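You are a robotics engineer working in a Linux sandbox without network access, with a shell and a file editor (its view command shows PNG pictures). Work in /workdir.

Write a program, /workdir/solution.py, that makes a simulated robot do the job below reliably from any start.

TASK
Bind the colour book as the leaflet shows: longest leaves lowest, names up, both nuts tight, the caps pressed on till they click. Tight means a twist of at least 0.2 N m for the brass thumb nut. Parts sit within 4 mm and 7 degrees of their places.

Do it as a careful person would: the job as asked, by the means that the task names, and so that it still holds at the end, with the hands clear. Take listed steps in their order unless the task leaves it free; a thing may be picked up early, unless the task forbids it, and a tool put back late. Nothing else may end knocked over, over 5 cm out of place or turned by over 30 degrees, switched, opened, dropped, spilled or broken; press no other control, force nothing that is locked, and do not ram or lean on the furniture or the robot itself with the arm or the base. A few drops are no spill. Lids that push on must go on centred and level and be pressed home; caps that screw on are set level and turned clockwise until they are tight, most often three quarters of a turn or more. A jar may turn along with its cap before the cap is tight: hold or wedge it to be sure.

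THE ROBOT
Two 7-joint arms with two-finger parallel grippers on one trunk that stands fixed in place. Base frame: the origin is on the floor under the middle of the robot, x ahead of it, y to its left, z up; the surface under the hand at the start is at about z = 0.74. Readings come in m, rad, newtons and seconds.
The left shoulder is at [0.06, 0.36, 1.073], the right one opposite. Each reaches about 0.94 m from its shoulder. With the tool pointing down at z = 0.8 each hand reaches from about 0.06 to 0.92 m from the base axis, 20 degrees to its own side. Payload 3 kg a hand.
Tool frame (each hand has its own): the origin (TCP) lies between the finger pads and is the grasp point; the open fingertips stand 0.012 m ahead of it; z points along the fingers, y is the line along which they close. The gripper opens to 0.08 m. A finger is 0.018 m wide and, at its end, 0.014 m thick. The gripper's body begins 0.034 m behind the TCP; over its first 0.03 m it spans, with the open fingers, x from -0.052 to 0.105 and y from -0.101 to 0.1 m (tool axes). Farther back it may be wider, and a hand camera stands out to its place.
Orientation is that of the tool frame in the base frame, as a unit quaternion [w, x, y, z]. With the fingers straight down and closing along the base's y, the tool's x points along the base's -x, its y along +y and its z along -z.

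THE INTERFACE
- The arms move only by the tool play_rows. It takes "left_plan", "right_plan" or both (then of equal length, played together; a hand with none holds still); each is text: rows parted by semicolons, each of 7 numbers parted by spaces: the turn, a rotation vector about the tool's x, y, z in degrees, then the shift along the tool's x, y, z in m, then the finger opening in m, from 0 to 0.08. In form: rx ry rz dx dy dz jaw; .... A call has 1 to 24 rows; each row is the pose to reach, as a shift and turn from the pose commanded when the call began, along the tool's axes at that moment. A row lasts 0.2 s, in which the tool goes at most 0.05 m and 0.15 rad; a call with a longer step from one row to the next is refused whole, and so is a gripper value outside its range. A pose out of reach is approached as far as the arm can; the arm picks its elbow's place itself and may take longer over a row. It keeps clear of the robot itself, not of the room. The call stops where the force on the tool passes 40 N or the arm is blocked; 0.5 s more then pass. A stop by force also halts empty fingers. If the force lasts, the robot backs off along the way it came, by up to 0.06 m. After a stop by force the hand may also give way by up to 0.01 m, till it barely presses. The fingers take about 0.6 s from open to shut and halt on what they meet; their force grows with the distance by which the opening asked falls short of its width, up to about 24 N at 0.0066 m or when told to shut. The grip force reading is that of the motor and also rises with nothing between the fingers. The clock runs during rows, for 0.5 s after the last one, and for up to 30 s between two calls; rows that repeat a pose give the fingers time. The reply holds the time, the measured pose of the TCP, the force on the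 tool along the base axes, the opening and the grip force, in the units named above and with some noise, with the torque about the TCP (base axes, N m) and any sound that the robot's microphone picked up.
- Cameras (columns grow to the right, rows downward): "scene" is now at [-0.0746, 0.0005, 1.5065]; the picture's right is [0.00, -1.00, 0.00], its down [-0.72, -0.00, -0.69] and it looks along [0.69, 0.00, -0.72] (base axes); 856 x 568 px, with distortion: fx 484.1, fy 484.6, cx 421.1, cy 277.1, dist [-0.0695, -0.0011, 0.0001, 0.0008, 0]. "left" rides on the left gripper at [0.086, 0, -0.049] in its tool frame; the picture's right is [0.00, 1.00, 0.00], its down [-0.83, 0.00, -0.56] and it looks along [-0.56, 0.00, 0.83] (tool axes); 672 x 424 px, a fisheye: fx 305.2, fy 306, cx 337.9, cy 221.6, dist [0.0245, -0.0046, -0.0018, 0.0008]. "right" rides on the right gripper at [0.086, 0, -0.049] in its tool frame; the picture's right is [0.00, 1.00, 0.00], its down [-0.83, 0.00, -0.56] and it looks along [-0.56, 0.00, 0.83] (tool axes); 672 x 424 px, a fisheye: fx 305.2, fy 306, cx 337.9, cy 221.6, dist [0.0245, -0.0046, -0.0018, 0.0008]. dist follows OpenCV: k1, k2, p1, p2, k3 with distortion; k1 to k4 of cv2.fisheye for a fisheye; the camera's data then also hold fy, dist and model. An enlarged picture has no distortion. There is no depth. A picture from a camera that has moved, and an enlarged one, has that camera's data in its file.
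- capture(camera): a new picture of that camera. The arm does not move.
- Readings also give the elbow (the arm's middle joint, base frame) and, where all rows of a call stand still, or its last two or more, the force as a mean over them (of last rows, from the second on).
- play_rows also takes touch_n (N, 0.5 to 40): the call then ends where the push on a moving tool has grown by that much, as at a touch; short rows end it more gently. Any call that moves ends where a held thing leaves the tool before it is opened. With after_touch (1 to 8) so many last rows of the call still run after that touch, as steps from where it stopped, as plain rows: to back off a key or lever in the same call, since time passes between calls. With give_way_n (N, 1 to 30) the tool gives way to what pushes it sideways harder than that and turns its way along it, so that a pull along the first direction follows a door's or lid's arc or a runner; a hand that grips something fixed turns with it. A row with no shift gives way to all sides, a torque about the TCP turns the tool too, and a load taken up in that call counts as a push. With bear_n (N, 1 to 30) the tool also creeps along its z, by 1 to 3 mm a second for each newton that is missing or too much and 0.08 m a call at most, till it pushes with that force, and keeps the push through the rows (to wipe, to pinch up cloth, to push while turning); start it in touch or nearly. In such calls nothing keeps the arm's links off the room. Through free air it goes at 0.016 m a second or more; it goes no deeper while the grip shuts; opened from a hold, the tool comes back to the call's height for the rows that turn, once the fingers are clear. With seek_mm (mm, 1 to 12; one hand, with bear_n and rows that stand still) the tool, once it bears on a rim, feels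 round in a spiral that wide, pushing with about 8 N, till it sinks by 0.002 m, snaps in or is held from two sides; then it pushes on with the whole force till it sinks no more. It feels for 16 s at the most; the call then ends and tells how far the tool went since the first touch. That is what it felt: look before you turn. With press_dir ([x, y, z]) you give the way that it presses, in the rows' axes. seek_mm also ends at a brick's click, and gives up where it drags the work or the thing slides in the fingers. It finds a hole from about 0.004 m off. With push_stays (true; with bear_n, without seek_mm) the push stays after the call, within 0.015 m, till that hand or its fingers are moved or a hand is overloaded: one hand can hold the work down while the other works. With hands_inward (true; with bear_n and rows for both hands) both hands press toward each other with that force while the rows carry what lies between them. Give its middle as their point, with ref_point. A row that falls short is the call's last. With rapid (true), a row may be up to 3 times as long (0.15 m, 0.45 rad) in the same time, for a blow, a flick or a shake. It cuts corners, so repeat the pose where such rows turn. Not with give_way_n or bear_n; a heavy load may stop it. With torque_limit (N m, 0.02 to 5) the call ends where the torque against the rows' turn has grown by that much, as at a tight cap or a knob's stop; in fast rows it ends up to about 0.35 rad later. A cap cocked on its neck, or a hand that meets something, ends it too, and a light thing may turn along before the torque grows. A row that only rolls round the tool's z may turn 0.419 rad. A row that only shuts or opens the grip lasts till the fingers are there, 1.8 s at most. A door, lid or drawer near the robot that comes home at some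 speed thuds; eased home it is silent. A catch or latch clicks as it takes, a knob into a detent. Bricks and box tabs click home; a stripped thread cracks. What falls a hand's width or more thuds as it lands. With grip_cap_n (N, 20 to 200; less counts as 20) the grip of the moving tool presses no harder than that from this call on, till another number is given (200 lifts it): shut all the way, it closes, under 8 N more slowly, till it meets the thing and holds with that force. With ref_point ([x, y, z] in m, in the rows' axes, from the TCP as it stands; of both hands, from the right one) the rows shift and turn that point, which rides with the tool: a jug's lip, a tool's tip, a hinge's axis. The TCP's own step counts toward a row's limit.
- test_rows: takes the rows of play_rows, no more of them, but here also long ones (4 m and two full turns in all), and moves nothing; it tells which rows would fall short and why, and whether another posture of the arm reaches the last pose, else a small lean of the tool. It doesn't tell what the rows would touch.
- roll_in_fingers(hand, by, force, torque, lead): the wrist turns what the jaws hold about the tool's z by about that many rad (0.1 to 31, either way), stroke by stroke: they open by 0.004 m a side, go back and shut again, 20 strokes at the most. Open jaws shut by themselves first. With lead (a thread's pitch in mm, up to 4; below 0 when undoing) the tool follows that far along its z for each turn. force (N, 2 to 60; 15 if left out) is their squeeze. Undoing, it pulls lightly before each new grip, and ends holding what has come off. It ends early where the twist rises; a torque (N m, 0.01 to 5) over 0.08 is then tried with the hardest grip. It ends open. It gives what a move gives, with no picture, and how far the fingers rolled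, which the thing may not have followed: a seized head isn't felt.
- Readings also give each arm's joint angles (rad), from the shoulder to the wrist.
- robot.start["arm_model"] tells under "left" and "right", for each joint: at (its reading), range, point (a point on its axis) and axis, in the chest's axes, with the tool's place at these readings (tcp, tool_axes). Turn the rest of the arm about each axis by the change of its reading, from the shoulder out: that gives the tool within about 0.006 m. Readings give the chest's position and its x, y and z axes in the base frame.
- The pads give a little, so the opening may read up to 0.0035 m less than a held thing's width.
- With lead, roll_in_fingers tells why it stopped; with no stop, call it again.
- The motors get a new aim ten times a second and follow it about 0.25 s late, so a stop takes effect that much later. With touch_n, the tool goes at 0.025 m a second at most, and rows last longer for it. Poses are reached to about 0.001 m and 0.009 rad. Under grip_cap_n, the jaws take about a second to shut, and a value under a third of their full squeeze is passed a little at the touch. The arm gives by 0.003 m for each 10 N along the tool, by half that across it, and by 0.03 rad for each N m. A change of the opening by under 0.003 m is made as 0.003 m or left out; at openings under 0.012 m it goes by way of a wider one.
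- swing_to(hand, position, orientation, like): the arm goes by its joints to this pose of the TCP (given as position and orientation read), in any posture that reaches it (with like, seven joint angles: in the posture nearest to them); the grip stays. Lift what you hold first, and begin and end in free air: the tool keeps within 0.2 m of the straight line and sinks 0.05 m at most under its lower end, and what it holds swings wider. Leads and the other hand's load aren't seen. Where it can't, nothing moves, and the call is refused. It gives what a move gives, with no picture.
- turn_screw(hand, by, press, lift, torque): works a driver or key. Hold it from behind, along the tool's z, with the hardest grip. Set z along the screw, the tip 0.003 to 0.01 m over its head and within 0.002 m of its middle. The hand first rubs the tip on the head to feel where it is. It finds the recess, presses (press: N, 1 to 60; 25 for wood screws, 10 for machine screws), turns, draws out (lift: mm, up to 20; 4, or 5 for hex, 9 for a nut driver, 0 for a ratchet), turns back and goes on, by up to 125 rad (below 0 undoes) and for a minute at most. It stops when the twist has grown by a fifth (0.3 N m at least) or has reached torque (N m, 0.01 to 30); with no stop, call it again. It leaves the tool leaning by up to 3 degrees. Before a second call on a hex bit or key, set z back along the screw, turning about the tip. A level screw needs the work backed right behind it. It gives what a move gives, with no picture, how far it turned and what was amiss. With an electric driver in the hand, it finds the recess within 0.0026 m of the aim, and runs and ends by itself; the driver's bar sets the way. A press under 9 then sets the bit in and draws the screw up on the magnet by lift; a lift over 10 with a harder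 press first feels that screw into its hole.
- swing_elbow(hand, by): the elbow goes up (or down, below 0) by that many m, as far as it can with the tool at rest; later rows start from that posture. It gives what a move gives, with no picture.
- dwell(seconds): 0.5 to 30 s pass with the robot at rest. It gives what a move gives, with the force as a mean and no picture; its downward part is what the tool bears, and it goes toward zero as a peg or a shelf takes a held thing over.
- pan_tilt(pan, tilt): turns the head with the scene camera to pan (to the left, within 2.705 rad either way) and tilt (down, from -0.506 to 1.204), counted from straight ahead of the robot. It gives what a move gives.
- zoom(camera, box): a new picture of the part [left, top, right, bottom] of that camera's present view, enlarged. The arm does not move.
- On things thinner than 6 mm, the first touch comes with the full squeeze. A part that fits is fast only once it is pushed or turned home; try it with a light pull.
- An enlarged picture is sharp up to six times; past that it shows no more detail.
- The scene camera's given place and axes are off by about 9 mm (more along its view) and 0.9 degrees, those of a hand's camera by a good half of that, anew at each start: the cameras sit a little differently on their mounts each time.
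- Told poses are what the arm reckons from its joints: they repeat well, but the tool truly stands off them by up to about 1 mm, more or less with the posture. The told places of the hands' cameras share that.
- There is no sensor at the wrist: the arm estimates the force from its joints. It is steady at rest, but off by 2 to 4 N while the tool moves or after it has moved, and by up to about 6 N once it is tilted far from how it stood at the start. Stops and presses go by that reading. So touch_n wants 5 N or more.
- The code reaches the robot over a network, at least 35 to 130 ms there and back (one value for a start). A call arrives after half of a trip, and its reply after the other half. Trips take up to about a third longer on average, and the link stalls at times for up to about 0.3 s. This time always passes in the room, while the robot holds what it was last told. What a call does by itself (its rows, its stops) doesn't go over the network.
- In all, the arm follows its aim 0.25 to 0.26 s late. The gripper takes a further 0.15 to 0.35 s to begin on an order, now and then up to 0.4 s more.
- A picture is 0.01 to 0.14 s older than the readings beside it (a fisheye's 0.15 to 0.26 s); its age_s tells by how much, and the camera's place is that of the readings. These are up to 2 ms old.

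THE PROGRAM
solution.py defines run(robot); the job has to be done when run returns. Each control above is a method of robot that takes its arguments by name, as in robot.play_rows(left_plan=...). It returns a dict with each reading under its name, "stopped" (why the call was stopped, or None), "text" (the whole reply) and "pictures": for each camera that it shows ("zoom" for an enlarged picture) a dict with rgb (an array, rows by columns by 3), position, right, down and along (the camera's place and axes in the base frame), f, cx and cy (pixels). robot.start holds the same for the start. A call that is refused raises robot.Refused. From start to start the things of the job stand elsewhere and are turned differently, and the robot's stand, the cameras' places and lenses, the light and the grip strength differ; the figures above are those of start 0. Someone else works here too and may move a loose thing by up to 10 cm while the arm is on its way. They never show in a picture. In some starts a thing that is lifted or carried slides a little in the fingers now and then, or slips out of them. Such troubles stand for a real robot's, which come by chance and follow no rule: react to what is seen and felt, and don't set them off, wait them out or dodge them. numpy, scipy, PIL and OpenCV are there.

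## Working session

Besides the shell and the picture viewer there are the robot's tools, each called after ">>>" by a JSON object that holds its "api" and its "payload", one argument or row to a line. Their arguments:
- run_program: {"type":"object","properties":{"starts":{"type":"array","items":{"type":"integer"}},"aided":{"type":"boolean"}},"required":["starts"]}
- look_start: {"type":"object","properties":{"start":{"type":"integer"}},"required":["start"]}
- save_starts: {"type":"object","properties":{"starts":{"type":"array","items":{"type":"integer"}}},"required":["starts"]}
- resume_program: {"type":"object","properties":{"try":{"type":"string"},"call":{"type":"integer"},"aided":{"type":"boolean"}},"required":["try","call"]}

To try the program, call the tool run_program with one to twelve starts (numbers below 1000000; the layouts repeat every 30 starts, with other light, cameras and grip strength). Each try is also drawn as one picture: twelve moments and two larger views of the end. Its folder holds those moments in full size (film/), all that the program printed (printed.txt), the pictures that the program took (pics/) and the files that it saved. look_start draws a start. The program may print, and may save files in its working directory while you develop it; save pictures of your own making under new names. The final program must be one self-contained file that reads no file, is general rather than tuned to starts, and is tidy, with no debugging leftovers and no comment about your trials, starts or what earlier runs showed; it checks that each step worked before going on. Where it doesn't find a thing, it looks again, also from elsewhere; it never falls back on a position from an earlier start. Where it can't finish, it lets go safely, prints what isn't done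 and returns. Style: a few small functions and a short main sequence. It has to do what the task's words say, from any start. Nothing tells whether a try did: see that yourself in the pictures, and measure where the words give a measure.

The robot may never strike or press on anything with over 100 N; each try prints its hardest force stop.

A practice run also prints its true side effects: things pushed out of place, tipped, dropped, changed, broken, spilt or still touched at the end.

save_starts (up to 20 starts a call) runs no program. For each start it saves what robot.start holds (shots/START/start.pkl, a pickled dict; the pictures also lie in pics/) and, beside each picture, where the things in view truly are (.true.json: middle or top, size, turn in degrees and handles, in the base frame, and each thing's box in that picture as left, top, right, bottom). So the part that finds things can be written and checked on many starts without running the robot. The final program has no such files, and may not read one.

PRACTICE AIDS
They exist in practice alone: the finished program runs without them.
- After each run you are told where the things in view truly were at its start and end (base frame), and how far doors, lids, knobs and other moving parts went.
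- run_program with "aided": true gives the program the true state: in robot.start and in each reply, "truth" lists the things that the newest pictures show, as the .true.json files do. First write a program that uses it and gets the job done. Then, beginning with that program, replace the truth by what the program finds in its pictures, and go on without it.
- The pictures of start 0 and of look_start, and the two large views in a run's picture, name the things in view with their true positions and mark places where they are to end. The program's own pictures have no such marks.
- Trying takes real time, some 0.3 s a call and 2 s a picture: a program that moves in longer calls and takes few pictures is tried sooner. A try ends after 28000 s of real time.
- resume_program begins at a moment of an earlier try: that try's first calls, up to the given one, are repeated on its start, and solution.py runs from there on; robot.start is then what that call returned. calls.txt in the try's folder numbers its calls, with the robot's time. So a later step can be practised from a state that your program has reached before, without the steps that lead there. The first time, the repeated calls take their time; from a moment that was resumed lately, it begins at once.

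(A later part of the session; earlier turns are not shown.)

```bash
cd /workdir && cat src/e_stack.py src/f_small.py
```

```text
# ---------------------------------------------------------------- stacking the leaves and the bar

PAD_DEPTH = 0.003
CLEAR = THREAD_TIP + 0.008


def rest_points(plates):
    """Points along the two rests on which each leaf lay."""
    return np.vstack([carry(leaf.rest, [x, y, -LEAF_THICK]) for leaf in plates if not leaf.is_bar
                      for x in (LEAF_HEAD - FIRST_REST - 0.0035, LEAF_HEAD - leaf.length + 0.012)
                      for y in np.linspace(-0.015, 0.015, 5)])


@dataclass
class Grip:
    """Where the pads' lowest corner takes a plate (in its frame), and the hand's yaw from the plate's, and lean.

    The tip is how far the plate's far edge is raised at its seat, which lets the arm reach farther."""
    point: np.ndarray
    turn: float
    lean: float
    tip: float = 0.0

    def on(self, T, arm):
        attitude = arm.pose_of(T @ Pose(np.zeros(3), self.turn, self.lean).matrix)
        yaw = wrap(attitude.yaw, arm.bearing(T[:3, 3]) + 140 * arm.outward)
        return pose_putting(pad_corner(self.lean), carry(T, self.point), yaw, attitude.lean, attitude.roll)

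    def at(self, seat):
        return seat @ frame([-BAR_THICK / 2 * np.radians(self.tip), 0, 0], pitch=-self.tip)


def grips_for(plate, arm):
    """Ways to hold a plate by its long sides, the handiest first."""
    depth = -plate.thick - PAD_DEPTH
    if plate.is_bar:
        return [Grip(np.array([0, 0, depth]), -90 * arm.outward, lean, tip) for tip in (0, 2, 4) for lean in (25, 33, 42)]
    handy = min(plate.length / 2 - LEAF_HEAD, 0.045) + 0.005
    return [Grip(np.array([-back, 0, depth]), 0.0, lean) for lean in (25, 33, 40)
            for back in np.arange(handy, plate.length - LEAF_HEAD - 0.003, 0.006)]


def choose_grip(bench, plate, seat):
    """The first arm and grip that are in reach and clear of the posts, both where the plate lies and at its seat."""
    def room(way):
        arm, grip = way
        poses = [grip.on(T, arm) for T in (plate.T, arm.board @ grip.at(seat))]
        gaps = [clearance(pose, plate.gape, post_lines(arm.board)) - 0.009 for pose in poses]
        return min(0, *gaps, *(LONGEST_STRETCH - arm.stretch(pose) for pose in poses))
    way = max(((arm, grip) for arm in bench.nearest(plate.middle) for grip in grips_for(plate, arm)), key=room)  #DBG
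    log('grip', way[0].side, way[1].point, way[1].lean, way[1].tip, round(room(way), 4))  #DBG
    return max(((arm, grip) for arm in bench.nearest(plate.middle) for grip in grips_for(plate, arm)), key=room)


def head_of(plate):
    """Points that frame a plate's holes."""
    corners = plate.corners * [1, 1.2, 1] + np.outer([1, 1, 0, 0], [0.006, 0, 0])
    corners[:, 0] = np.maximum(corners[:, 0], -0.035)
    return carry(plate.T, corners)


def take_plate(arm, plate, grip):
    """Come down on a plate from just above and shut the fingers; gives its frame in the tool's."""
    pose = grip.on(plate.T, arm)
    arm.reach(pose.shifted(0.014 * UP), within=0.002)
    arm.go(pose, touch_n=10)
    if arm.off(pose) > 0.007 or not arm.grip(0.8 * plate.width, plate.width + 0.0025):
        raise Trouble(f"{plate.name} is not to be gripped")
    held = np.linalg.inv(arm.T) @ plate.T
    held[1, 3] -= carry(held, grip.point)[1]
    return held


def hover(arm, plate, grip):
    arm.take_turn()
    arm.travel(grip.on(plate.T, arm).shifted(0.025 * UP), jaw=plate.gape, height=CLEAR + 0.016)


def pick_plate(arm, plate, grip):
    """Look at a plate once more and take it."""
    hover(arm, plate, grip)
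    seen = fit_plate(arm.look(head_of(plate)), plate, LYING, (0.004, 0.002, 0.001), doubt=0.15)
    if seen is None:
        raise Trouble(f"{plate.name} is no longer where it was")
    log('pick', plate.length, seen.T[:3, 3], heading(seen.T[:, 0]))  #DBG
    return take_plate(arm, seen, grip)


def release(arm):
    arm.fingers(arm.width + 0.007)
    arm.reach(arm.asked.at_height(CLEAR + 0.016))


def pose_for(arm, held, place):
    """The pose that brings a held plate's frame onto another."""
    return arm.pose_of(place @ np.linalg.inv(held))


def seen_in_hand(arm, view, plate, held):
    guess = Plate(plate.length, arm.T @ held)
    seen = fit_plate(view, guess, HELD, (0.005, 0.003, 0.0015, 0.001), doubt=0.15)
    log('   in hand', seen and step_between(guess.T, seen.T) * [57, 57, 57, 1e3, 1e3, 1e3], guess.shares)  #DBG
    return seen and np.linalg.inv(arm.T) @ seen.T


def short_of(board, plate, seat, back=0.028):
    """A plate's frame just before and over the tips of its posts."""
    return board @ frame([-back, 0, CLEAR + plate.thick - BOARD - seat[2, 3]]) @ seat


def carry_low(arm, plate, held, seat):
    """Carry a plate low along its row, across the front of the tray and up its stack; so it lies open if it slips.

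    A hand that leans far cannot come as near to the robot, and crosses higher up the stacks."""
    lane = np.array([-0.175, 0, 0.022 + plate.thick]) + max(arm.asked.lean - 28, 0) * np.array([0.004, 0, 0.0008])
    row = carry(np.linalg.inv(arm.board), (arm.T @ held)[:3, 3])[1]
    places = [arm.board @ frame(lane - plate.corners.mean(0) + [0, y, 0]) for y in (row, seat[1, 3])]
    poses = [pose_for(arm, held, place) for place in (*places, short_of(arm.board, plate, seat))]
    arm.skim([arm.asked.at_height(poses[0].position[2]), *poses], post_lines(arm.board), 0.007)


def line_up(arm, plate, held, seat):
    """Hold a plate just short of its posts and measure both in one picture; gives its frame in the tool's."""
    posts = POSTS[np.abs(POSTS[:, 1] - seat[1, 3]) < (0.05 if plate.is_bar else 0.02)]
    for back in (0.028, 0.036, 0.044):
        short = short_of(arm.board, plate, seat, back)
        arm.travel(pose_for(arm, held, short), height=pose_for(arm, held, short).position[2])
        view = arm.look(np.vstack([head_of(Plate(plate.length, short)), carry(arm.board, posts + [0.01, 0, 0])]))
        seen, board = seen_in_hand(arm, view, plate, held), fit_board(view, arm.board, posts)
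        if seen is not None and board is not None:
            arm.note_board(board)
            return seen
    raise Trouble(f"{plate.name} and its posts are not to be made out")


def thread_on(arm, plate, held, seat):
    """Bring a held plate's holes over their posts, slide it down them and let it go just over its seat."""
    for _ in range(3):
        held = line_up(arm, plate, held, seat)
        down = pose_for(arm, held, arm.board @ seat)
        tips = down.shifted((PLAIN_TIP - BOARD - seat[2, 3] + plate.thick) * UP)
        arm.reach(tips.shifted(0.006 * UP), within=0.0015)
        arm.go(tips.shifted(-0.003 * UP), speed=0.1, touch_n=15)
        now = seen_in_hand(arm, arm.look(head_of(Plate(plate.length, arm.T @ held))), plate, held)
        if not arm.stopped and now is not None and np.linalg.norm(step_between(held, now)[3:]) < 0.002:
            arm.go(down.shifted((PAD_DEPTH + 0.002) * UP), speed=0.2, touch_n=15)
            return release(arm)
        held = held if now is None else now
        arm.reach(tips.shifted(0.012 * UP))
    raise Trouble(f"{plate.name} does not go over its posts")


def is_seated(arm, plate, seat):
    """Whether the hand's camera sees a plate lie flat on its seat, and not just the leaf below it."""
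    guess = Plate(plate.length, arm.board @ seat)
    seen = fit_plate(arm.look(head_of(guess)), guess, HELD, doubt=0.15)
    log('   seated', seen and step_between(guess.T, seen.T) * [57, 57, 57, 1e3, 1e3, 1e3], guess.shares)  #DBG
    return seen is not None and -(0.007 if plate.is_bar else 0.003) < step_between(guess.T, seen.T)[5] < 0.003


def stray_grips(plate):
    """Grips all along a plate, with the hand either way round."""
    ends = np.linspace(0.004, plate.length - 0.012, 10) - plate.length / 2
    for (turn, lean), along in itertools.product(((0, 0), (0, 12), (0, 25), (0, 40), (180, 0), (180, -22)), ends):
        point = plate.corners.mean(0) + along * plate.lengthwise - (plate.thick + PAD_DEPTH) * UP
        awkwardness = 0.007 * abs(along) + 0.00003 * abs(lean) + 0.001 * bool(turn)
        yield awkwardness, Grip(point, turn + heading(plate.lengthwise), lean)


def bring_home(bench, plate):
    """Take a stray plate wherever the fingers have most room beside it, and lay it on its rest again."""
    ground = patch(frame([*plate.middle[:2], MAT - 0.0015]), [-0.16, -0.14], [0.16, 0.14], 0.004)
    obstacles = np.vstack([ground, post_lines(bench.board), patch(bench.board, *BOARD_OUTLINE),
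                           rest_points(bench.plates), *(other.top for other in bench.others(plate))])
    ways = []
    for arm, stray in itertools.product(bench.arms, (plate.levelled(0.0), plate.levelled(0.14))):
        for cost, grip in stray_grips(plate):
            poses = [grip.on(T, arm) for T in (stray.T, plate.rest)]
            if all(arm.stretch(pose) < LONGEST_STRETCH and arm.can_turn_to(pose) for pose in poses):
                short = [intrusion(pose, plate.width - 0.002, plate.gape, obstacles) for pose in poses]
                grip.point += min(short[0] + 0.002, PAD_DEPTH + 0.0012) * UP
                cost += 0.003 * sum(np.linalg.norm(poses[0].position - place) < 0.02 for place in bench.fumbled)
                ways.append((cost + max(short), arm, stray, grip))
    if not ways:
        raise Trouble(f"{plate.name} lies out of reach")
    _, arm, stray, grip = min(ways, key=lambda way: way[0])
    log('home', arm.side, round(_, 4), grip.point, grip.turn, grip.lean, round(grip.on(stray.T, arm).roll))  #DBG
    bench.fumbled.append(grip.on(stray.T, arm).position)
    hover(arm, stray, grip)
    down = pose_for(arm, take_plate(arm, stray, grip), plate.rest)
    arm.travel(down.shifted(0.014 * UP), height=CLEAR + 0.03)
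    arm.go(down.shifted(0.0015 * UP), speed=0.2, touch_n=10)
    release(arm)


def turn_over(bench, leaf):
    """Take a leaf by its far end, hang its head behind its first rest and lever it over that, so that it turns in the pads."""
    arm, grip = bench.nearest(leaf.middle)[0], Grip(np.array([LEAF_HEAD - leaf.length + 0.007, 0, -0.011]), 0.0, 33)
    hover(arm, leaf, grip)
    pivot, poses = carry(take_plate(arm, leaf, grip), grip.point + [0.004, 0, 0.0085]), []
    for slope in np.linspace(109, 7, 18):
        sin, cos = np.sin(np.radians(slope)), np.cos(np.radians(slope))
        lever = leaf.length - 0.011 - min(0.006 / sin, FIRST_REST)
        place = [LEAF_HEAD - FIRST_REST - lever * cos + 0.0025 * sin, 0, lever * sin + 0.0025 * cos - LEAF_THICK]
        poses.append(pose_putting(pivot, carry(leaf.rest, place), heading(leaf.rest[:, 0]) + 180 * arm.outward,
                                  -19 - 19 * slope / 109))
    start = poses[0].shifted(0.007 * leaf.rest[:3, 0])
    arm.travel(start.shifted(0.012 * UP), within=0.002, height=CLEAR + leaf.length + 0.01)
    arm.go(start, speed=0.2, touch_n=10)
    arm.play([(pose, 0.0) for pose in poses])
    release(arm)


def recover(bench, plate, seat):
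    """Find a plate that went astray and get it back on its rest, name up, unless it turns out to be on its seat."""
    arm, near = bench.nearest((bench.board @ seat)[:3, 3])[0], bench.mishap
    with suppress(Trouble):
        locate_board(arm)
    if is_seated(arm, plate, seat):
        plate.seat = seat
        return
    for _ in range(4):
        seen = seek_plate(bench, plate, near)
        plate.T, near = seen.T, carry(plate.rest, plate.corners.mean(0))
        if plate.lies_at(bench.board @ seat, 0.005) and seen.name_up:
            plate.seat = seat
            return
        if not plate.lies_at(plate.rest, 0.006):
            bring_home(bench, plate)
        elif not seen.name_up:
            turn_over(bench, plate)
        else:
            return
    raise Trouble(f"{plate.name} does not get back on its rest")


def lay_plate(bench, plate, seat):
    """Take a plate to its seat, which is given in the board's frame."""
    log('PLATE', plate.name, seat[:3, 3], bench.mishap)  #DBG
    if bench.mishap is not None:
        recover(bench, plate, seat)
    if plate.seat is None:
        arm, grip = choose_grip(bench, plate, seat)
        held = pick_plate(arm, plate, grip)
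        carry_low(arm, plate, held, grip.at(seat))
        thread_on(arm, plate, held, grip.at(seat))
        if not is_seated(arm, plate, seat):
            raise Trouble(f"{plate.name} is not seen on its seat")
        plate.seat = seat


# ---------------------------------------------------------------- finding the nuts and caps

def brassiness(colours):
    orange, yellow = colours[..., 0] - colours[..., 1], colours[..., 1] - colours[..., 2]
    glare = np.maximum(colours[..., 0] - np.log(212), 0)
    return cv2.GaussianBlur(np.minimum(yellow - orange, yellow + 3 * orange - 0.3) + 3 * glare, (0, 0), 0.8)


def darkness(colours):
    return cv2.GaussianBlur(-colours.max(-1), (0, 0), 0.8)


@dataclass(frozen=True)
class Kind:
    """A round part. Its rims are (radius, height over the grip's middle, way their face looks); the first two
    bound the wall that is gripped. Its middle lies at one point of the tool to mount it, at another to turn it."""
    name: str
    rims: tuple
    likeness: object
    mount_point: tuple
    turn_point: tuple

    @property
    def radius(self):
        return self.rims[0][0]

    def depth(self, axes):
        """How far the part reaches below its middle when its axis points this way."""
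        axes = np.asarray(axes).T
        return np.max([radius * np.hypot(axes[0], axes[1]) - height * axes[2] for radius, height, _ in self.rims], 0)


NUT = Kind("nut", ((0.0127, 0.005, 1), (0.0127, -0.005, -1), (0.0075, -0.010, -1), (0.0036, 0.005, 1), (0.0036, -0.010, -1)),
           brassiness, (-0.004, 0, 0.008), (0, 0, 0.008))
CAP = Kind("cap", ((0.0071, 0.0045, 1), (0.0071, -0.0075, -1), (0.004, 0.0075, 1), (0.0033, -0.0075, -1)),
           darkness, (-0.007, 0, 0.0118), (0, 0, 0.0095))


@dataclass(eq=False)
class Part:
    """A nut or cap, with its axis towards its top, and a picture of the ground round it."""
    kind: Kind
    middle: np.ndarray
    axis: np.ndarray
    ground: View = None

    @property
    def is_upright(self):
        return tilt_of(self.axis) < 15

    @property
    def hull(self):
        across = Rotation.align_vectors([self.axis], [UP])[0].apply(spokes(12))
        return np.vstack([self.middle + radius * across + height * self.axis for radius, height, _ in self.kind.rims])

    def moved(self, T):
        return Part(self.kind, carry(T, self.middle), T[:3, :3] @ self.axis)


class EdgeMap:
    """How clear an edge a picture has at each spot round a place, for each of eight directions."""
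    STEP, HALF = 0.00025, 128

    def __init__(self, view, place):
        self.eye, self.range = view.T[:3, 3], np.linalg.norm(place - view.T[:3, 3])
        self.facing = Rotation.align_vectors([place - self.eye], [UP])[0].as_matrix()
        ticks = np.arange(-self.HALF, self.HALF) * self.STEP
        points = place + np.stack(np.broadcast_arrays(ticks[:, None], ticks, 0.0), -1) @ self.facing.T
        du, dv = np.gradient(cv2.GaussianBlur(view.colours(points), (0, 0), 0.8), axis=(0, 1))
        slopes = np.array([np.linalg.norm(du * c + dv * s, axis=2) for c, s, _ in spokes(16)[:8]])
        self.sharp = np.tanh(np.maximum(slopes - 0.7 * np.roll(slopes, 4, 0), 0) / 0.06) * view.sees(points)
        self.soft = self.sharp

    def soften(self, blur):
        size = blur / self.STEP
        widened = ndimage.maximum_filter(self.sharp, (1, int(size) | 1, int(size) | 1))
        self.soft = ndimage.gaussian_filter(widened, (0, size / 2, size / 2))

    def cells(self, points):
        X = (points - self.eye) @ self.facing
        return X[..., :2] / X[..., 2:] * self.range / self.STEP + self.HALF

    def support(self, points, tangents):
        cells = self.cells(points)
        run = self.cells(points + 1e-4 * tangents) - cells
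        direction = np.round(np.arctan2(-run[..., 0], run[..., 1]) / np.pi * 8).astype(int) % 8
        cells = np.clip(np.round(cells).astype(int), 0, 2 * self.HALF - 1)
        return self.soft[direction, cells[..., 0], cells[..., 1]]


def contours(kind, middles, axes, eye):
    """For many poses of a part: points on its rims and flanks, their tangents, and whether the eye sees them."""
    sight = unit(eye - middles)
    facing, aside = (axes * sight).sum(1)[:, None], unit(np.cross(axes, sight))
    middles, axes, aside, ahead = (v[:, None] for v in (middles, axes, aside, np.cross(aside, axes)))
    pieces = []
    for k, (radius, height, face) in enumerate(kind.rims):
        c, s = spokes(int(8 + 1200 * radius)).T[:2, :, None]
        seen = (face * facing > 0.15) | ((s.T > 0.05) & (k < 2) & (face * facing > -0.9))
        pieces.append((middles + height * axes + radius * (c * aside + s * ahead), c * ahead - s * aside, seen))
    heights = np.linspace(kind.rims[0][1], kind.rims[1][1], 7)[1:-1, None]
    for side in (-kind.radius, kind.radius):
        pieces.append((middles + heights * axes + side * aside, axes + 0 * heights, np.abs(facing + 0 * heights.T) < 0.9))
    return [np.hstack(column) for column in zip(*pieces)]


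def fit_part(views, kind, middles, axes, fixed=np.zeros(3), sway=1.0):
    """Improve many guesses by chance steps, none along `fixed`; gives the best part and how well it matches."""
    maps, chance = [EdgeMap(view, middles.mean(0)) for view in views], np.random.default_rng(0)

    def match(middles, axes):
        shares = []
        for edges in maps:
            points, tangents, seen = contours(kind, middles, axes, edges.eye)
            shares.append((edges.support(points, tangents) * seen).sum(1) / (seen.sum(1) + 10))
        return np.mean(shares, axis=0)

    for blur, kept in ((1.5, 200), (1.1, 120), (0.8, 60), (0.6, 30), (0.4, 15), (0.3, 8), (0.3, 4)):
        for edges in maps:
            edges.soften(blur / 1000)
        best = np.argsort(-match(middles, axes))[:kept]
        shifts, turns = chance.normal(0, 0.0006 * blur, (2, len(best), max(20, 1200 // kept), 3))
        shifts[:, 0] = turns[:, 0] = 0
        middles = middles[best, None] + shifts - (shifts @ fixed)[..., None] * fixed
        axes = unit(axes[best, None] + sway * turns / kind.radius)
        scores = match(middles.reshape(-1, 3), axes.reshape(-1, 3)).reshape(len(best), -1)
        middles, axes = (v[np.arange(len(best)), scores.argmax(1)] for v in (middles, axes))
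    best = scores.max(1).argmax()
    log('fit_part', kind.name, middles[best], 'tilt %.0f to %.0f score %.2f' % (tilt_of(axes[best]), heading(axes[best]), scores.max()))  #DBG
    return Part(kind, middles[best], axes[best], views[0]), scores.max()


def seen_near(view, part, fixed=None, least=0.4, sway=1.0):
    """The part as one picture shows it close to where it is thought to be, or None.

    One picture leaves one direction open; unless another is given, that is the line of sight."""
    fixed = unit(part.middle - view.T[:3, 3] if fixed is None else fixed)
    shifts = np.random.default_rng(0).normal(0, 0.002, (600, 3))
    middles = part.middle + shifts - np.outer(shifts @ fixed, fixed)
    seen, score = fit_part([view], part.kind, middles, np.tile(part.axis, (600, 1)), fixed, sway)
    return seen if score > least else None


def book_heights(board, points):
    """How high the board and the stacked leaves stand over the tray at these points."""
    x, y, _ = np.moveaxis(carry(np.linalg.inv(board), points), -1, 0)
    (front, right), (back, left) = BOARD_OUTLINE
    leaves = sum(x > LEAF_HEAD - length for length in LENGTHS) * (np.abs(np.abs(y) - 1.5 * PITCH) < LEAF_WIDTH / 2)
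    return (BOARD - MAT + leaves * (x < LEAF_HEAD) * LEAF_THICK) * (front < x) * (x < back) * (right < y) * (y < left)


def book_points(board):
    """Points in the stacked book and its board, with room for the bar and what goes on the posts."""
    points = patch(board, *BOARD_OUTLINE, 0.007)
    x, y, _ = carry(np.linalg.inv(board), points).T
    heights = np.maximum(book_heights(board, points) + MAT - BOARD, 0.063 * (np.abs(x) < 0.016) * (np.abs(y) < 0.068))
    return np.vstack([points + np.outer(share * heights, UP) for share in (0.5, 1)])


def around(place, reach):
    return place + reach * np.vstack([np.eye(3), -np.eye(3)])


def examine(arm, kind, place):
    """Look at a place from above and from two sides; gives the part that rests there, or None."""
    views = []
    for turn, lean, distance in ((0, 30, 0.16), (120, -15, 0.18), (240, -15, 0.18)):
        pose = arm.within_reach(arm.looking_at(place, distance, arm.bearing(place) + turn * arm.outward, lean))
        near_book = clearance(pose, 0.04, book_points(arm.board)) < 0.02
        arm.travel(pose.shifted(0.025 * near_book * UP), jaw=0.04, height=0.845 + 0.025 * near_book)
        views.append(arm.look(around(place, 0.042)))
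    chance, count = np.random.default_rng(0), 9000
    axes = unit(chance.normal(size=(count, 3)))
    axes[::6], axes[1::12] = UP, -UP
    middles = place + chance.uniform(-0.009, 0.009, (count, 3))
    grounds = [TABLE, MAT] if place[2] < BOARD else MAT + book_heights(arm.board, place + kind.radius * axes)
    middles[:, 2] = chance.choice(grounds, count) + 0.001 + kind.depth(axes)
    part, score = fit_part(views, kind, middles, axes)
    return part if score > 0.47 else None


def blobs(view, kind, board):
    """Places where a spot of this kind's size and colour stands out, with how clearly it does."""
    points = view.from_above(MAT + 0.004, 0.2, 0.001)[0]
    points[..., 2] += book_heights(board, points)
    likeness = kind.likeness(view.colours(points))
    disc = cv2.getStructuringElement(cv2.MORPH_ELLIPSE, (9, 9))
    core = cv2.GaussianBlur(likeness, (0, 0), 4) if kind is NUT else cv2.erode(likeness, disc)
    offsets = np.round(spokes(12)[:, :2] * (kind.radius + 0.0075) * 1000).astype(int)
    strength = np.sort([core - np.roll(likeness, k, (0, 1)) for k in offsets], axis=0)[2] * view.sees(points)
    tops = (strength == ndimage.maximum_filter(strength, 15)) & (strength > 0.25)
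    return list(zip(points[tops], strength[tops]))


def likely_places(views, kind, board):
    """Where loose parts of a kind may lie, the likeliest first: a spot counts for more if two views agree on it."""
    found = sorted((blob for view in views for blob in blobs(view, kind, board)), key=lambda blob: -blob[1])
    ranked = []
    for place, _ in found:
        if all(np.linalg.norm(place - other) > 0.015 for _, other in ranked):
            alike = [(strength, other) for other, strength in found if np.linalg.norm(place - other) < 0.015]
            ranked.append((sum(strength for strength, _ in alike[:2]), np.mean([other for _, other in alike], axis=0)))
    ranked.sort(key=lambda item: -item[0])
    log('likely', kind.name, *['%.2f(%.3f,%.3f)' % (s, *p[:2]) for s, p in ranked[:7]])  #DBG
    return [place for score, place in ranked if score > 0.4 and place[0] < board[0, 3] + LEAFLET
            and np.linalg.norm((carry(board, POSTS) - place)[:, :2], axis=1).min() > 0.017]


def find_parts(bench, wanted):
    """Look over the table, one stretch after another, till as many loose parts are found as `wanted` lists."""
    found = []
    for arm, sides in ((bench.right, (0.25, 0.43)), (bench.right, (0.10, 0.34, 0.52)), (bench.left, (0.12, 0.32))):
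        arm.take_turn()
        views = []
        for k, side in enumerate(sides):
            for back in (0.17, -0.03)[::(-1) ** k]:
                place = arm.board[:3, 3] + [-back, side * arm.outward, MAT - BOARD]
                arm.travel(arm.within_reach(arm.looking_at(place, 0.23)), jaw=0.08)
                views.append(arm.look())
        for kind in (NUT, CAP):
            for place in likely_places(views, kind, arm.board)[:5]:
                known = [part.middle for part in found if part.kind is kind]
                if len(known) < wanted.count(kind) and all(np.linalg.norm(place - p) > 0.018 for p in known):
                    part = examine(arm, kind, place)
                    found += [part] if part and all(np.linalg.norm(part.middle - p) > 0.01 for p in known) else []
        if len(found) == len(wanted):
            break
    return found
```

```bash
cd /workdir && cat src/g_mount.py src/h_bench.py src/i_main.py; cat dev/m27.py
```

```text
# ---------------------------------------------------------------- bringing nuts and caps to their posts

NUT_GAPE = 0.035
MOUNTING_LEANS = (25, 33, 42)
TURNING_LEANS = (-25, -20, -15, -8, 0, 10, 20, 30, 36, 42, 47)


def leaflet_points(board):
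    y, z = np.meshgrid(np.arange(-0.32, 0.1, 0.02), np.arange(0, 0.2, 0.02))
    return board[:3, 3] + np.stack([LEAFLET + 0.55 * z, y, z + TABLE - BOARD], -1).reshape(-1, 3)


def hindrance(arm, pose, jaw, obstacles):
    """By how much a pose is out of reach, too low for the hand's cameras, or too near to things."""
    corners = np.array([(box[i, 0], 0, box[1, 2]) for box in hand_boxes(jaw)[:3] for i in (0, 1)])
    return max(0, arm.stretch(pose) - LONGEST_STRETCH, MAT + 0.003 - carry(pose.matrix, corners)[:, 2].min(),
               0.005 - clearance(pose, jaw, obstacles))


def ground_heights(part, points):
    """How high the ground is under points near a part: the tray's where the picture shows wood, else the table's."""
    colours = part.ground.colours(points[None] * [1, 1, 0] + MAT * UP)[0]
    wood = colours[:, 0] - colours[:, 2] > 0.35
    return np.maximum(np.where(wood, MAT, TABLE), part.middle[2] - part.kind.depth(part.axis) - 0.001)


def holds_on(arm, part):
    """Poses that take a part by its wall or its ends with the finger tips just over the ground."""
    kind, bearing = part.kind, arm.bearing(part.middle)
    soles = np.array([(x, side * (kind.radius + y), 0.013) for x in (-0.01, 0, 0.01)
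                      for side in (-1, 1) for y in (0.004, 0.012, 0.02)])
    ways = [(kind.turn_point, lean) for lean in TURNING_LEANS]
    ways += [(kind.mount_point, lean) for lean in MOUNTING_LEANS if part.is_upright]
    for (point, lean), turn in itertools.product(ways, range(0, 360, 15)):
        pose = pose_putting(point, part.middle, wrap(heading(part.axis) + turn, bearing + 140 * arm.outward), lean)
        if arm.can_turn_to(pose):
            tips = carry(pose.matrix, soles)
            yield pose.shifted(max(0, (ground_heights(part, tips) - tips[:, 2]).max() + 0.001) * UP), point


def righting_lean(held):
    """The lean at which a held part stands most nearly upright, and the tilt that it has then."""
    return min(((lean, tilt_of(Pose(np.zeros(3), 0, lean).matrix[:3, :3] @ held.axis)) for lean in TURNING_LEANS),
               key=lambda item: item[1])


def mounting_yaw(arm, point, post, lean):
    """The least yaw at which the arm gets a point of its tool over a post, or None."""
    tip = carry(arm.board, post) + 0.007 * UP
    for yaw in np.linspace(heading(arm.board[:, 0]), arm.bearing(tip), 4):
        if arm.stretch(pose_putting(point, tip, yaw, lean)) < LONGEST_STRETCH:
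            return yaw
    return None


@dataclass
class Hold:
    """A way to take a part, and the yaw at which it then goes on its post; None if it has to be set down first."""
    cost: float
    arm: Arm
    part: Part
    pose: Pose
    yaw: float


def choose_hold(bench, kind, post):
    """The best way to take one of the loose parts of a kind: straight to its post, or else to stand it up."""
    holds = []
    for arm, part in itertools.product(bench.arms, (part for part in bench.loose if part.kind is kind)):
        obstacles = bench.obstacles(but=part)
        for pose, point in holds_on(arm, part):
            held = part.moved(np.linalg.inv(pose.matrix))
            yaw = mounting_yaw(arm, point, post, pose.lean) if point == kind.mount_point else None
            skew = np.degrees(np.arcsin(abs(held.axis[1])))
            cost = 30 * (yaw is None) + righting_lean(held)[1] * (yaw is None) + 4 * min(skew, 90 - skew)
            cost += 20000 * hindrance(arm, pose, 2 * kind.radius + 0.014, obstacles)
            cost += 2000 * np.linalg.norm(held.middle - point) + 40000 * max(held.middle[2] - 0.0125, 0)
            cost += 0.05 * abs(pose.lean) + 0.02 * abs(pose.yaw - arm.bearing(part.middle) - 30 * arm.outward)
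            cost += 50 * sum(arm is hold.arm and abs(pose.yaw - hold.pose.yaw) < 20 and
                             np.linalg.norm(part.middle - hold.part.middle) < 0.005 for hold in bench.tried)
            holds.append(Hold(cost, arm, part, pose, yaw))
    if not holds:
        raise Trouble(f"no loose {kind.name} is to be seen")
    holds.sort(key=lambda hold: hold.cost)
    hold = next((hold for hold in holds[:8] if hold.arm.can_come_down_to(hold.pose)), holds[0])
    log('hold', hold.arm.side, kind.name, hold.part.middle, round(hold.cost, 1), [h is hold for h in holds].index(True), hold.pose.angles.round(), hold.yaw, carry(np.linalg.inv(hold.pose.matrix), hold.part.middle))  #DBG
    return hold


def pick_part(hold):
    """Look once more, then take the part; gives it in the tool's frame."""
    arm, part, gape = hold.arm, hold.part, 2 * hold.part.kind.radius + 0.014
    arm.take_turn()
    arm.travel(hold.pose.shifted(0.03 * UP), jaw=gape)
    seen = seen_near(arm.look(around(part.middle, 0.026)), part, UP)
    if seen is None or np.linalg.norm(seen.middle - part.middle) > 0.005:
        raise Trouble(f"a {part.kind.name} is no longer where it was")
    pose = hold.pose.shifted(seen.middle - part.middle)
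    arm.reach(pose.shifted(0.018 * UP), within=0.002)
    if not arm.go(pose, speed=0.25, touch_n=8) or not arm.grip(0.012, 2 * part.kind.radius + 0.004):
        raise Trouble(f"a {part.kind.name} is not to be gripped")
    held = Part(part.kind, seen.middle, UP if part.is_upright else part.axis).moved(np.linalg.inv(arm.T))
    held.middle[1] = 0
    arm.reach(arm.asked.shifted(0.03 * UP))
    return held


def set_down(bench, arm, held):
    """Stand a held part on a free spot of the tray, as upright as the wrist allows; gives the spot."""
    spot, lean, obstacles = bench.free_spot(), righting_lean(held)[0], bench.obstacles()
    poses = []
    for turn in (90, 270, 60, 120, 240, 30, 150, 210):
        pose = pose_putting(held.middle, spot, arm.bearing(spot) + turn * arm.outward, lean)
        lowest = min(held.moved(pose.matrix).hull[:, 2].min(), carry(pose.matrix, pad_corner(lean))[2])
        poses.append(pose.shifted((MAT + 0.001 - lowest) * UP))
    pose = min(poses, key=lambda pose: hindrance(arm, pose, arm.width + 0.012, obstacles))
    log('set down', spot, pose.angles, hindrance(arm, pose, arm.width + 0.012, obstacles))  #DBG
    arm.travel(pose.shifted(0.012 * UP), within=0.002)
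    arm.go(pose, speed=0.08, touch_n=7)
    arm.fingers(arm.width + 0.012)
    arm.reach(arm.asked.shifted(0.03 * UP))
    return spot


def slip_over(bench, arm, held, post, yaw):
    """Measure a held part and its post in one picture, and let it go over the post's tip; tells whether it did."""
    kind, lean, posts = held.kind, arm.asked.lean, POSTS[POSTS[:, 1] * post[1] > 0]

    def over(offset):
        return pose_putting(held.middle, carry(arm.board, post + offset + kind.depth(UP) * UP), yaw, lean)

    aside = np.clip(carry(np.linalg.inv(arm.board), arm.pose.position)[1], -0.19, 0.19) - post[1]
    arm.skim([arm.asked, over([-0.03, aside, 0]).at_height(arm.asked.position[2])], bench.obstacles(), 0.009)
    arm.travel(over([-0.026, 0, 0.012]), height=over(0.022 * UP).position[2])
    guess = held.moved(arm.T)
    view = arm.look(np.vstack([around(guess.middle, 0.02), *(around(tip, 0.012) for tip in carry(arm.board, posts))]))
    seen, board = seen_near(view, guess, UP, least=0.3, sway=0), fit_board(view, arm.board, posts)
    log('   in hand', seen and (seen.middle - guess.middle) * 1e3)  #DBG
    if board is None:
        raise Trouble("the board is no longer where it was")
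    arm.note_board(board)
    if seen is None or np.linalg.norm(seen.middle - guess.middle) > 0.003:
        return False
    held = seen.moved(np.linalg.inv(arm.T))
    for aside in (np.zeros(3), *0.0012 * spokes(6)[[0, 3, 1, 4, 2, 5]]):
        arm.reach(over(aside + 0.004 * UP), within=0.001)
        arm.go(over(aside - 0.0035 * UP), speed=0.04, touch_n=7)
        log('   sunk', (over(0).position - arm.pose.position) * 1e3)  #DBG
        if arm.pose.position[2] < over(-0.0018 * UP).position[2]:
            arm.fingers(arm.width + 0.008)
            arm.reach(arm.asked.shifted(0.02 * UP))
            return True
        arm.go(over(aside + 0.004 * UP), speed=0.1)
    return False


def height_on_post(arm, kind, post):
    """How high over the bar a part of this kind stands on a post, or None if there is none."""
    tip = carry(arm.board, post)
    pose = pose_putting(kind.mount_point, tip + 0.025 * UP, heading(arm.board[:, 0]), 22.0)
    arm.travel(arm.within_reach(pose), jaw=NUT_GAPE, height=0.855)
    part = Part(kind, tip * [1, 1, 0] + (BAR_SEAT + 0.004 + kind.depth(UP)) * UP, UP)
    seen = seen_near(arm.look(around(part.middle, 0.03)), part, (tip - arm.eye) * [1, 1, 0], least=0.55, sway=0)
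    log('   on post', seen and (seen.middle - part.middle + 0.004 * UP) * 1e3)  #DBG
    if seen is None or np.linalg.norm((seen.middle - tip)[:2]) > 0.003:
        return None
    return seen.middle[2] - kind.depth(UP) - BAR_SEAT


def put_on_post(bench, kind, post):
    """Take a loose part of this kind to a post, by way of a free spot where it lies awkwardly."""
    log('MOUNT', kind.name, post, bench.mishap)  #DBG
    if bench.mishap is not None:
        arm, bench.loose = bench.nearest(carry(bench.board, post))[0], []
        locate_board(arm, POSTS[1:3] if kind is NUT else POSTS[::3])
        if height_on_post(arm, kind, post) is not None:
            return
    for _ in range(7):
        if not any(part.kind is kind for part in bench.loose):
            bench.loose = find_parts(bench, bench.wanted)
        hold = choose_hold(bench, kind, post)
        bench.loose.remove(hold.part)
        bench.tried.append(hold)
        held = pick_part(hold)
        if hold.yaw is not None and slip_over(bench, hold.arm, held, post, hold.yaw):
            if height_on_post(hold.arm, kind, post) is None:
                break
            return
        part = examine(hold.arm, kind, set_down(bench, hold.arm, held) + 0.008 * UP)
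        bench.loose += [part] if part else []
    raise Trouble(f"a {kind.name} does not go on its post")


# ---------------------------------------------------------------- tightening and pressing home

HOLDING = 28.0


def touch_board(arm, post):
    """Set shut fingers on the board's margin across from a post, leaning away from it."""
    spot = carry(arm.board, [-0.118, 0.083 * arm.outward, 0])
    pose = pose_putting(pad_corner(-15), spot, heading(spot - carry(arm.board, post)), -15)
    arm.take_turn()
    arm.travel(pose.shifted(0.018 * UP), jaw=0.0, within=0.0015)
    if arm.go(pose.shifted(-0.01 * UP), speed=0.1, touch_n=6):
        raise Trouble("the board is not under the holding hand")
    log('touched', (arm.pose.position - pose.position) * 1e3)  #DBG


def bear_down(arm, slack):
    """Press the board to the tray with no push sideways, which would drag it."""
    inward = unit((arm.shoulder - arm.pose.position) * [1, 1, 0])
    for _ in range(4):
        missing = HOLDING * UP - arm.force
        if np.linalg.norm(missing) < slack:
            return
        arm.go(arm.asked.shifted((0.4 * missing[2] * inward - missing) / 2200), speed=0.1)
    if arm.force[2] < HOLDING / 2:
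        raise Trouble("the board is not under the holding hand")


def strokes_for(arm, post):
    """Ways to turn a nut clockwise, as poses 8 degrees apart, the best first: in reach and off the next post.

    They span one or two of the nut's eight lobes, so that each new grip finds it as the last one did."""
    plain_posts = post_lines(arm.board, POSTS[1:3])

    def pose_at(turn, lean):
        pose = pose_putting(NUT.turn_point, carry(arm.board, post), heading(arm.board[:, 0]) + turn * arm.outward, lean)
        return pose.shifted((BAR_SEAT + 0.004 - carry(pose.matrix, pad_corner(lean))[2]) * UP)

    ways = [(96, 138, 0), *itertools.product([48], range(138, 163, 4), (0, -10, -20, -25, -30, -35, -40, -45))]
    ranked = []
    for span, most, lean in ways:
        poses = [pose_at(turn, lean) for turn in range(most - span, most + 1, 8)][::-arm.outward]
        amiss = max(max(0, arm.stretch(pose) - LONGEST_STRETCH, 0.0048 - clearance(pose, NUT_GAPE, plain_posts))
                    for pose in poses)
        ranked.append((60000 * amiss + most - lean - span, poses))
    return [poses for _, poses in sorted(ranked, key=lambda way: way[0])]


def turn_nut(arm, stroke):
    """Swing back, grip the nut and turn it bit by bit. Gives how far off the hand's axis it was along the pads,
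    which shows in how the hand is pulled aside; or None if it is so tight that the pads ride up its lobes."""
    back = [pose for pose in stroke[::-1] if pose.yaw > arm.asked.yaw + 1]
    arm.play([(pose, NUT_GAPE) for pose in [arm.asked] + back])
    arm.recheck(0.4)
    arm.play([(stroke[0], NUT_GAPE), (stroke[0], 0.0)])
    least, pulled = arm.width, arm.pose.position - stroke[0].position
    log('X', 0, arm.width, arm.moment[2], ((arm.pose.position - arm.asked.position) * 1e3).round(1), arm.partner.force, arm.partner.pose.position)  #DBG
    for k in range(1, len(stroke), 2):
        arm.play([(pose, 0.0) for pose in stroke[k:k + 2]])
        least = min(least, arm.width)
        log('X', k * 8 + 8, arm.width, arm.moment[2], ((arm.pose.position - arm.asked.position) * 1e3).round(1), arm.partner.force, arm.partner.pose.position)  #DBG
        if arm.stopped or arm.width < 2 * NUT.radius - 0.004:
            raise Trouble("a nut does not turn as it should")
        if arm.width > least + 0.0006:
            return None
    chord = direction(stroke[0].yaw) - direction(stroke[-1].yaw)
    return (arm.pose.position - stroke[-1].position - pulled) @ chord / (chord @ chord)


def screw_down(arm, post):
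    """Turn a nut stroke by stroke till it is tight; gives the number of turns.

    A leaning right hand drags the book on the way that the nut is off its axis, so it aims a little past the nut."""
    strokes = strokes_for(arm, post)
    arm.travel(strokes[0][3].shifted(0.03 * UP), jaw=NUT_GAPE)
    stroke = next((stroke for stroke in strokes[:8] if arm.can_reach(*stroke[3::-1], *stroke)), strokes[0])
    log('stroke', stroke[0].angles, stroke[-1].angles, len(stroke))  #DBG
    arm.reach(stroke[3].shifted(0.025 * UP), within=0.0015)
    if not arm.go(stroke[3], speed=0.2, touch_n=8):
        raise Trouble("the fingers do not get round a nut")
    shift, past = 0.0, 1.5 * (arm.side == "right" and stroke[0].lean < 0)
    for turns in np.arange(0, 9, (stroke[0].yaw - stroke[-1].yaw) / 360):
        bear_down(arm.partner, 7)
        offset = turn_nut(arm, [pose.shifted(shift * direction(stroke[0].yaw)) for pose in stroke])
        if offset is None:
            log('turns', turns)  #DBG
            return turns
        shift = np.clip((shift + past * (shift + offset)) / 2, -0.005, 0.008)
        log('X 99 0.0 0 [%.1f %.1f]' % (offset * 1e3, shift * 1e3))  #DBG
    raise Trouble("a nut turns on and on")


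def tighten(bench, post):
    """Screw a nut down while the other hand holds the book; one that stops too soon is tried once more."""
    arm = bench.left if post[1] > 0 else bench.right
    log('TIGHTEN', arm.side)  #DBG
    locate_board(arm, POSTS[1:3])
    touch_board(arm.partner, post)
    bear_down(arm.partner, 2.5)
    turns = screw_down(arm, post)
    arm.fingers(NUT_GAPE)
    arm.park()
    arm.partner.let_go()
    locate_board(arm, POSTS[1:3])
    height = height_on_post(arm, NUT, post)
    if height is None or height > 0.003 or (turns < 5.3 and bench.mishap is None):
        raise Trouble("a nut does not seem to be down on the bar")


def press_home(bench, post):
    """Push a cap down with shut finger tips till it clicks; it takes only while upright, so they stay over the post."""
    arm = bench.nearest(carry(bench.board, post))[0]
    log('PRESS', arm.side)  #DBG
    locate_board(arm, POSTS[::3])
    top = carry(arm.board, post + [0.0005, 0, 0.0065])
    poses = [pose_putting(pad_corner(lean), top, arm.bearing(top), lean) for lean in (15, 25, 33)]
    pose = min(poses, key=lambda pose: max(arm.stretch(pose), LONGEST_STRETCH - 0.005))
    arm.travel(pose.shifted(0.005 * UP), jaw=0.0, within=0.001)
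    arm.sounds = ""
    arm.go(pose.shifted(-0.002 * UP), speed=0.1)
    start, inward = arm.pose.position, unit((arm.shoulder - top) * [1, 1, 0])
    for step in range(36):
        if "snap" in arm.sounds or "click" in arm.sounds or arm.stopped or arm.pose.position[2] < start[2] - 0.005:
            break
        deeper = 0.0018 * (0.2 * inward - UP) * (arm.force[2] < 34)
        rocking = 0.001 * spokes(6)[step // 2 % 6] * (step > 20)
        arm.go(arm.asked.shifted(deeper + 0.6 * (start + rocking - arm.pose.position) * [1, 1, 0]), speed=0.1)
        log('X', step, ((arm.pose.position - start) * 1e3).round(1), arm.force, arm.sounds)  #DBG
    arm.go(pose.shifted(0.02 * UP), speed=0.3)
    if "snap" not in arm.sounds and "click" not in arm.sounds:
        raise Trouble("a cap does not click")


# ---------------------------------------------------------------- the job

class Bench:
    """The two arms and what is known of the loose things on the table."""

    def __init__(self, robot):
        self.left, self.right = self.arms = Arm(robot, "left"), Arm(robot, "right")
        self.left.partner, self.right.partner = self.right, self.left
        self.plates, self.loose, self.wanted = [], [], [NUT, NUT, CAP, CAP]
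        self.mishap, self.fumbled, self.tried = None, [], []

    @property
    def board(self):
        return self.left.board

    def nearest(self, place):
        return sorted(self.arms, key=lambda arm: np.linalg.norm(place - arm.shoulder))

    def others(self, plate):
        """All plates but this one, each where it is thought to be."""
        others = [other for other in self.plates if other is not plate]
        return [other if other.seat is None else Plate(other.length, self.board @ other.seat, seat=other.seat)
                for other in others]

    def obstacles(self, but=None):
        return np.vstack([book_points(self.board), leaflet_points(self.board), rest_points(self.plates),
                          *(part.hull for part in self.loose if part is not but)])

    def free_spot(self):
        """Between the rests of a long leaf, where both arms reach best."""
        spots = [carry(leaf.rest, [0.004 - leaf.length / 2, 0, 0]) * [1, 1, 0] + MAT * UP
                 for leaf in self.plates if leaf.length in LENGTHS[:3]]
        spots = [spot for spot in spots if all(np.linalg.norm(spot - part.middle) > 0.05 for part in self.loose)]
        return min(spots, key=lambda spot: np.linalg.norm(spot - self.left.shoulder) / 2
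                   + np.linalg.norm(spot - self.right.shoulder))

    def stand_clear(self):
        for arm in sorted(self.arms, key=lambda arm: arm.width < 0.005):
            try:
                arm.let_go()
            except Trouble as trouble:
                print(f"While the {arm.side} hand stands clear: {trouble}.")

    def persist(self, step, *arguments):
        """Do a step; after trouble, note where the hand was, let go and have the step look at things afresh."""
        self.mishap, self.fumbled = None, []
        for _ in range(6):
            try:
                return step(self, *arguments)
            except Trouble as trouble:
                print(f"Trouble: {trouble}.")
                log('TROUBLE', trouble)  #DBG
                self.mishap = min((arm.pose for arm in self.arms), key=lambda pose: pose.position[2]).at_height(BOARD).position
                self.stand_clear()
        raise Trouble("six attempts have failed")


def stack_leaves(bench):
    """The greener leaf of each length goes to the left, the redder to the right."""
    bench.persist(take_stock)
    bench.plates.sort(key=lambda plate: (plate.is_bar, -plate.length, plate.redness))
    for k, leaf in enumerate(bench.plates[:-1]):
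        bench.persist(lay_plate, leaf, frame([0, (-1) ** k * 1.5 * PITCH, (k // 2 + 1) * LEAF_THICK]))


def lay_bar(bench):
    bench.persist(lay_plate, bench.plates[-1], frame([0, 0, BAR_SEAT - BOARD]))


def screw_nuts_on(bench):
    for post in POSTS[[3, 0]]:
        bench.persist(put_on_post, NUT, post)
        bench.wanted.remove(NUT)
    for post in POSTS[[0, 3]]:
        bench.persist(tighten, post)


def press_caps_on(bench):
    for post in POSTS[[2, 1]]:
        bench.persist(put_on_post, CAP, post)
        bench.wanted.remove(CAP)
        bench.persist(press_home, post)


def run(robot):
    bench, stages = Bench(robot), [stack_leaves, lay_bar, screw_nuts_on, press_caps_on]
    try:
        while stages:
            stages[0](bench)
            stages.pop(0)
        print("The book is bound.")
    except Trouble as trouble:
        print(f"Not done, as {trouble}:", ", ".join(stage.__name__.replace("_", " ") for stage in stages))
    bench.stand_clear()


import builtins, dataclasses
def print(*a, **k):
    if k: builtins.print(*a, **k)

_slip, _height = slip_over, height_on_post
def slip_over(bench, arm, held, post, yaw):
    if held.kind is CAP:
        return _slip(bench, arm, held, post, yaw)
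    spot = carry(bench.board, [-0.02 - 0.1 * (post[1] > 0), 0.14 * arm.outward, MAT - BOARD]) if arm.side == 'left' else None
    arm.travel(pose_putting(held.middle, carry(arm.board, post + [-0.026, 0, 0.022]), yaw, arm.asked.lean))
    guess = held.moved(arm.T)
    seen = seen_near(arm.look(around(guess.middle, 0.03)), guess, UP, least=0.3, sway=0)
    log('   in hand', seen and (seen.middle - guess.middle) * 1e3)
    free = bench.free_spot
    bench.free_spot = lambda: [carry(l.rest, [0.004 - l.length / 2, 0, 0]) * [1, 1, 0] + MAT * UP for l in sorted(bench.plates[:6], key=lambda l: -l.rest[1, 3] * arm.outward)][int(post[1] > 0)]
    spot = set_down(bench, arm, held)
    del bench.free_spot
    bench.loose.append(Part(dataclasses.replace(NUT, name='old'), spot + 0.01 * UP, UP))
    return True

def height_on_post(arm, kind, post):
    return _height(arm, kind, post) if kind is CAP else (None if BENCH[0].mishap is not None and not BENCH[0].loose else 0.006)

def run(robot):
    global BENCH
    bench = Bench(robot); BENCH = [bench]
    try:
        stack_leaves(bench)
        lay_bar(bench)
        for post in POSTS[[3, 0]]:
            bench.persist(put_on_post, NUT, post)
            bench.wanted.remove(NUT)
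        press_caps_on(bench)
        builtins.print('bound')
    except (Trouble, KeyError) as trouble:
        log('FAILED', trouble)
    bench.stand_clear()
```

```bash
cd /workdir && ls runs | tail -12; grep -a -n -E "^(MOUNT|TROUBLE|hold |PRESS|fit_part|   on post|   in hand|   sunk|fit_board|  shot)" runs/063_start33/log.txt | sed -n '/MOUNT cap/,$p' | cut -c1-170 | head -90
```

```text
062_start37
062_start40
062_start41
062_start43
063_start33
063_start36
063_start38
063_start39
063_start40
063_start44
063_start45
063_start46
725:MOUNT cap [ 0.     -0.024   0.0545] None
726:hold right cap [ 0.8665 -0.4803  0.7582] 1.9 0 [-72.  25.   0.] 0.3645543399904187 [-0.007  -0.      0.0118]
730:  shot 130
731:fit_part cap [ 0.8651 -0.4813  0.7582] tilt 1 to 176 score 0.74
741:  shot 131
742:fit_part cap [ 0.7555 -0.1065  0.8344] tilt 0 to 82 score 0.44
744:fit_board [ 0.7816 -0.0809  0.7611] 0.49 96 0.98
745:   in hand [-0.6188 -2.3791  0.    ]
748:   sunk [-0.9739  0.5525  3.7139]
752:  shot 132
753:fit_part cap [ 0.7821 -0.1095  0.8142] tilt 0 to 0 score 0.76
754:   on post [ 0.3027 -4.5348  4.1966]
755:TROUBLE a cap does not go on its post
758:MOUNT cap [ 0.     -0.024   0.0545] [ 0.7842 -0.1052  0.7605]
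761:  shot 133
763:fit_board [ 0.783  -0.0842  0.7607] -1.34 96 0.97
765:  shot 134
766:fit_part cap [ 0.7825 -0.1095  0.8156] tilt 0 to 0 score 0.78
767:   on post [ 0.0281 -1.336   5.6307]
768:PRESS right
771:  shot 135
773:fit_board [ 0.7832 -0.0848  0.7609] -1.33 96 0.99
789:MOUNT cap [0.     0.024  0.0545] None
792:  shot 136
794:  shot 137
796:  shot 138
798:  shot 139
802:  shot 140
804:  shot 141
806:  shot 142
807:fit_part cap [ 0.5688 -0.4131  0.7572] tilt 2 to -39 score 0.57
808:hold right cap [ 0.5688 -0.4131  0.7572] 1.7 1 [-39.  33.   0.] -1.332893180813043 [-0.007   0.      0.0118]
813:  shot 143
814:fit_part cap [ 0.5688 -0.4136  0.7572] tilt 7 to 157 score 0.67
824:  shot 144
825:fit_part cap [ 0.7569 -0.0621  0.8343] tilt 0 to 134 score 0.46
827:fit_board [ 0.7835 -0.0853  0.7609] -1.39 96 1.0
828:   in hand [-0.9672 -1.9416  0.    ]
832:   sunk [-0.5514 -0.19    2.4388]
836:  shot 145
837:fit_part cap [ 0.7839 -0.0569  0.8124] tilt 0 to 0 score 0.75
838:   on post [-0.1959  4.4064  2.4089]
839:TROUBLE a cap does not go on its post
842:MOUNT cap [0.     0.024  0.0545] [ 0.7862 -0.0613  0.7605]
845:  shot 146
847:fit_board [ 0.7849 -0.0812  0.7609] 0.19 96 0.97
849:  shot 147
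850:fit_part cap [ 0.7848 -0.0571  0.8163] tilt 0 to 0 score 0.78
851:   on post [-0.0048  0.0755  6.3264]
852:PRESS right
855:  shot 148
857:fit_board [ 0.7849 -0.0814  0.7608] 0.18 96 0.98
```

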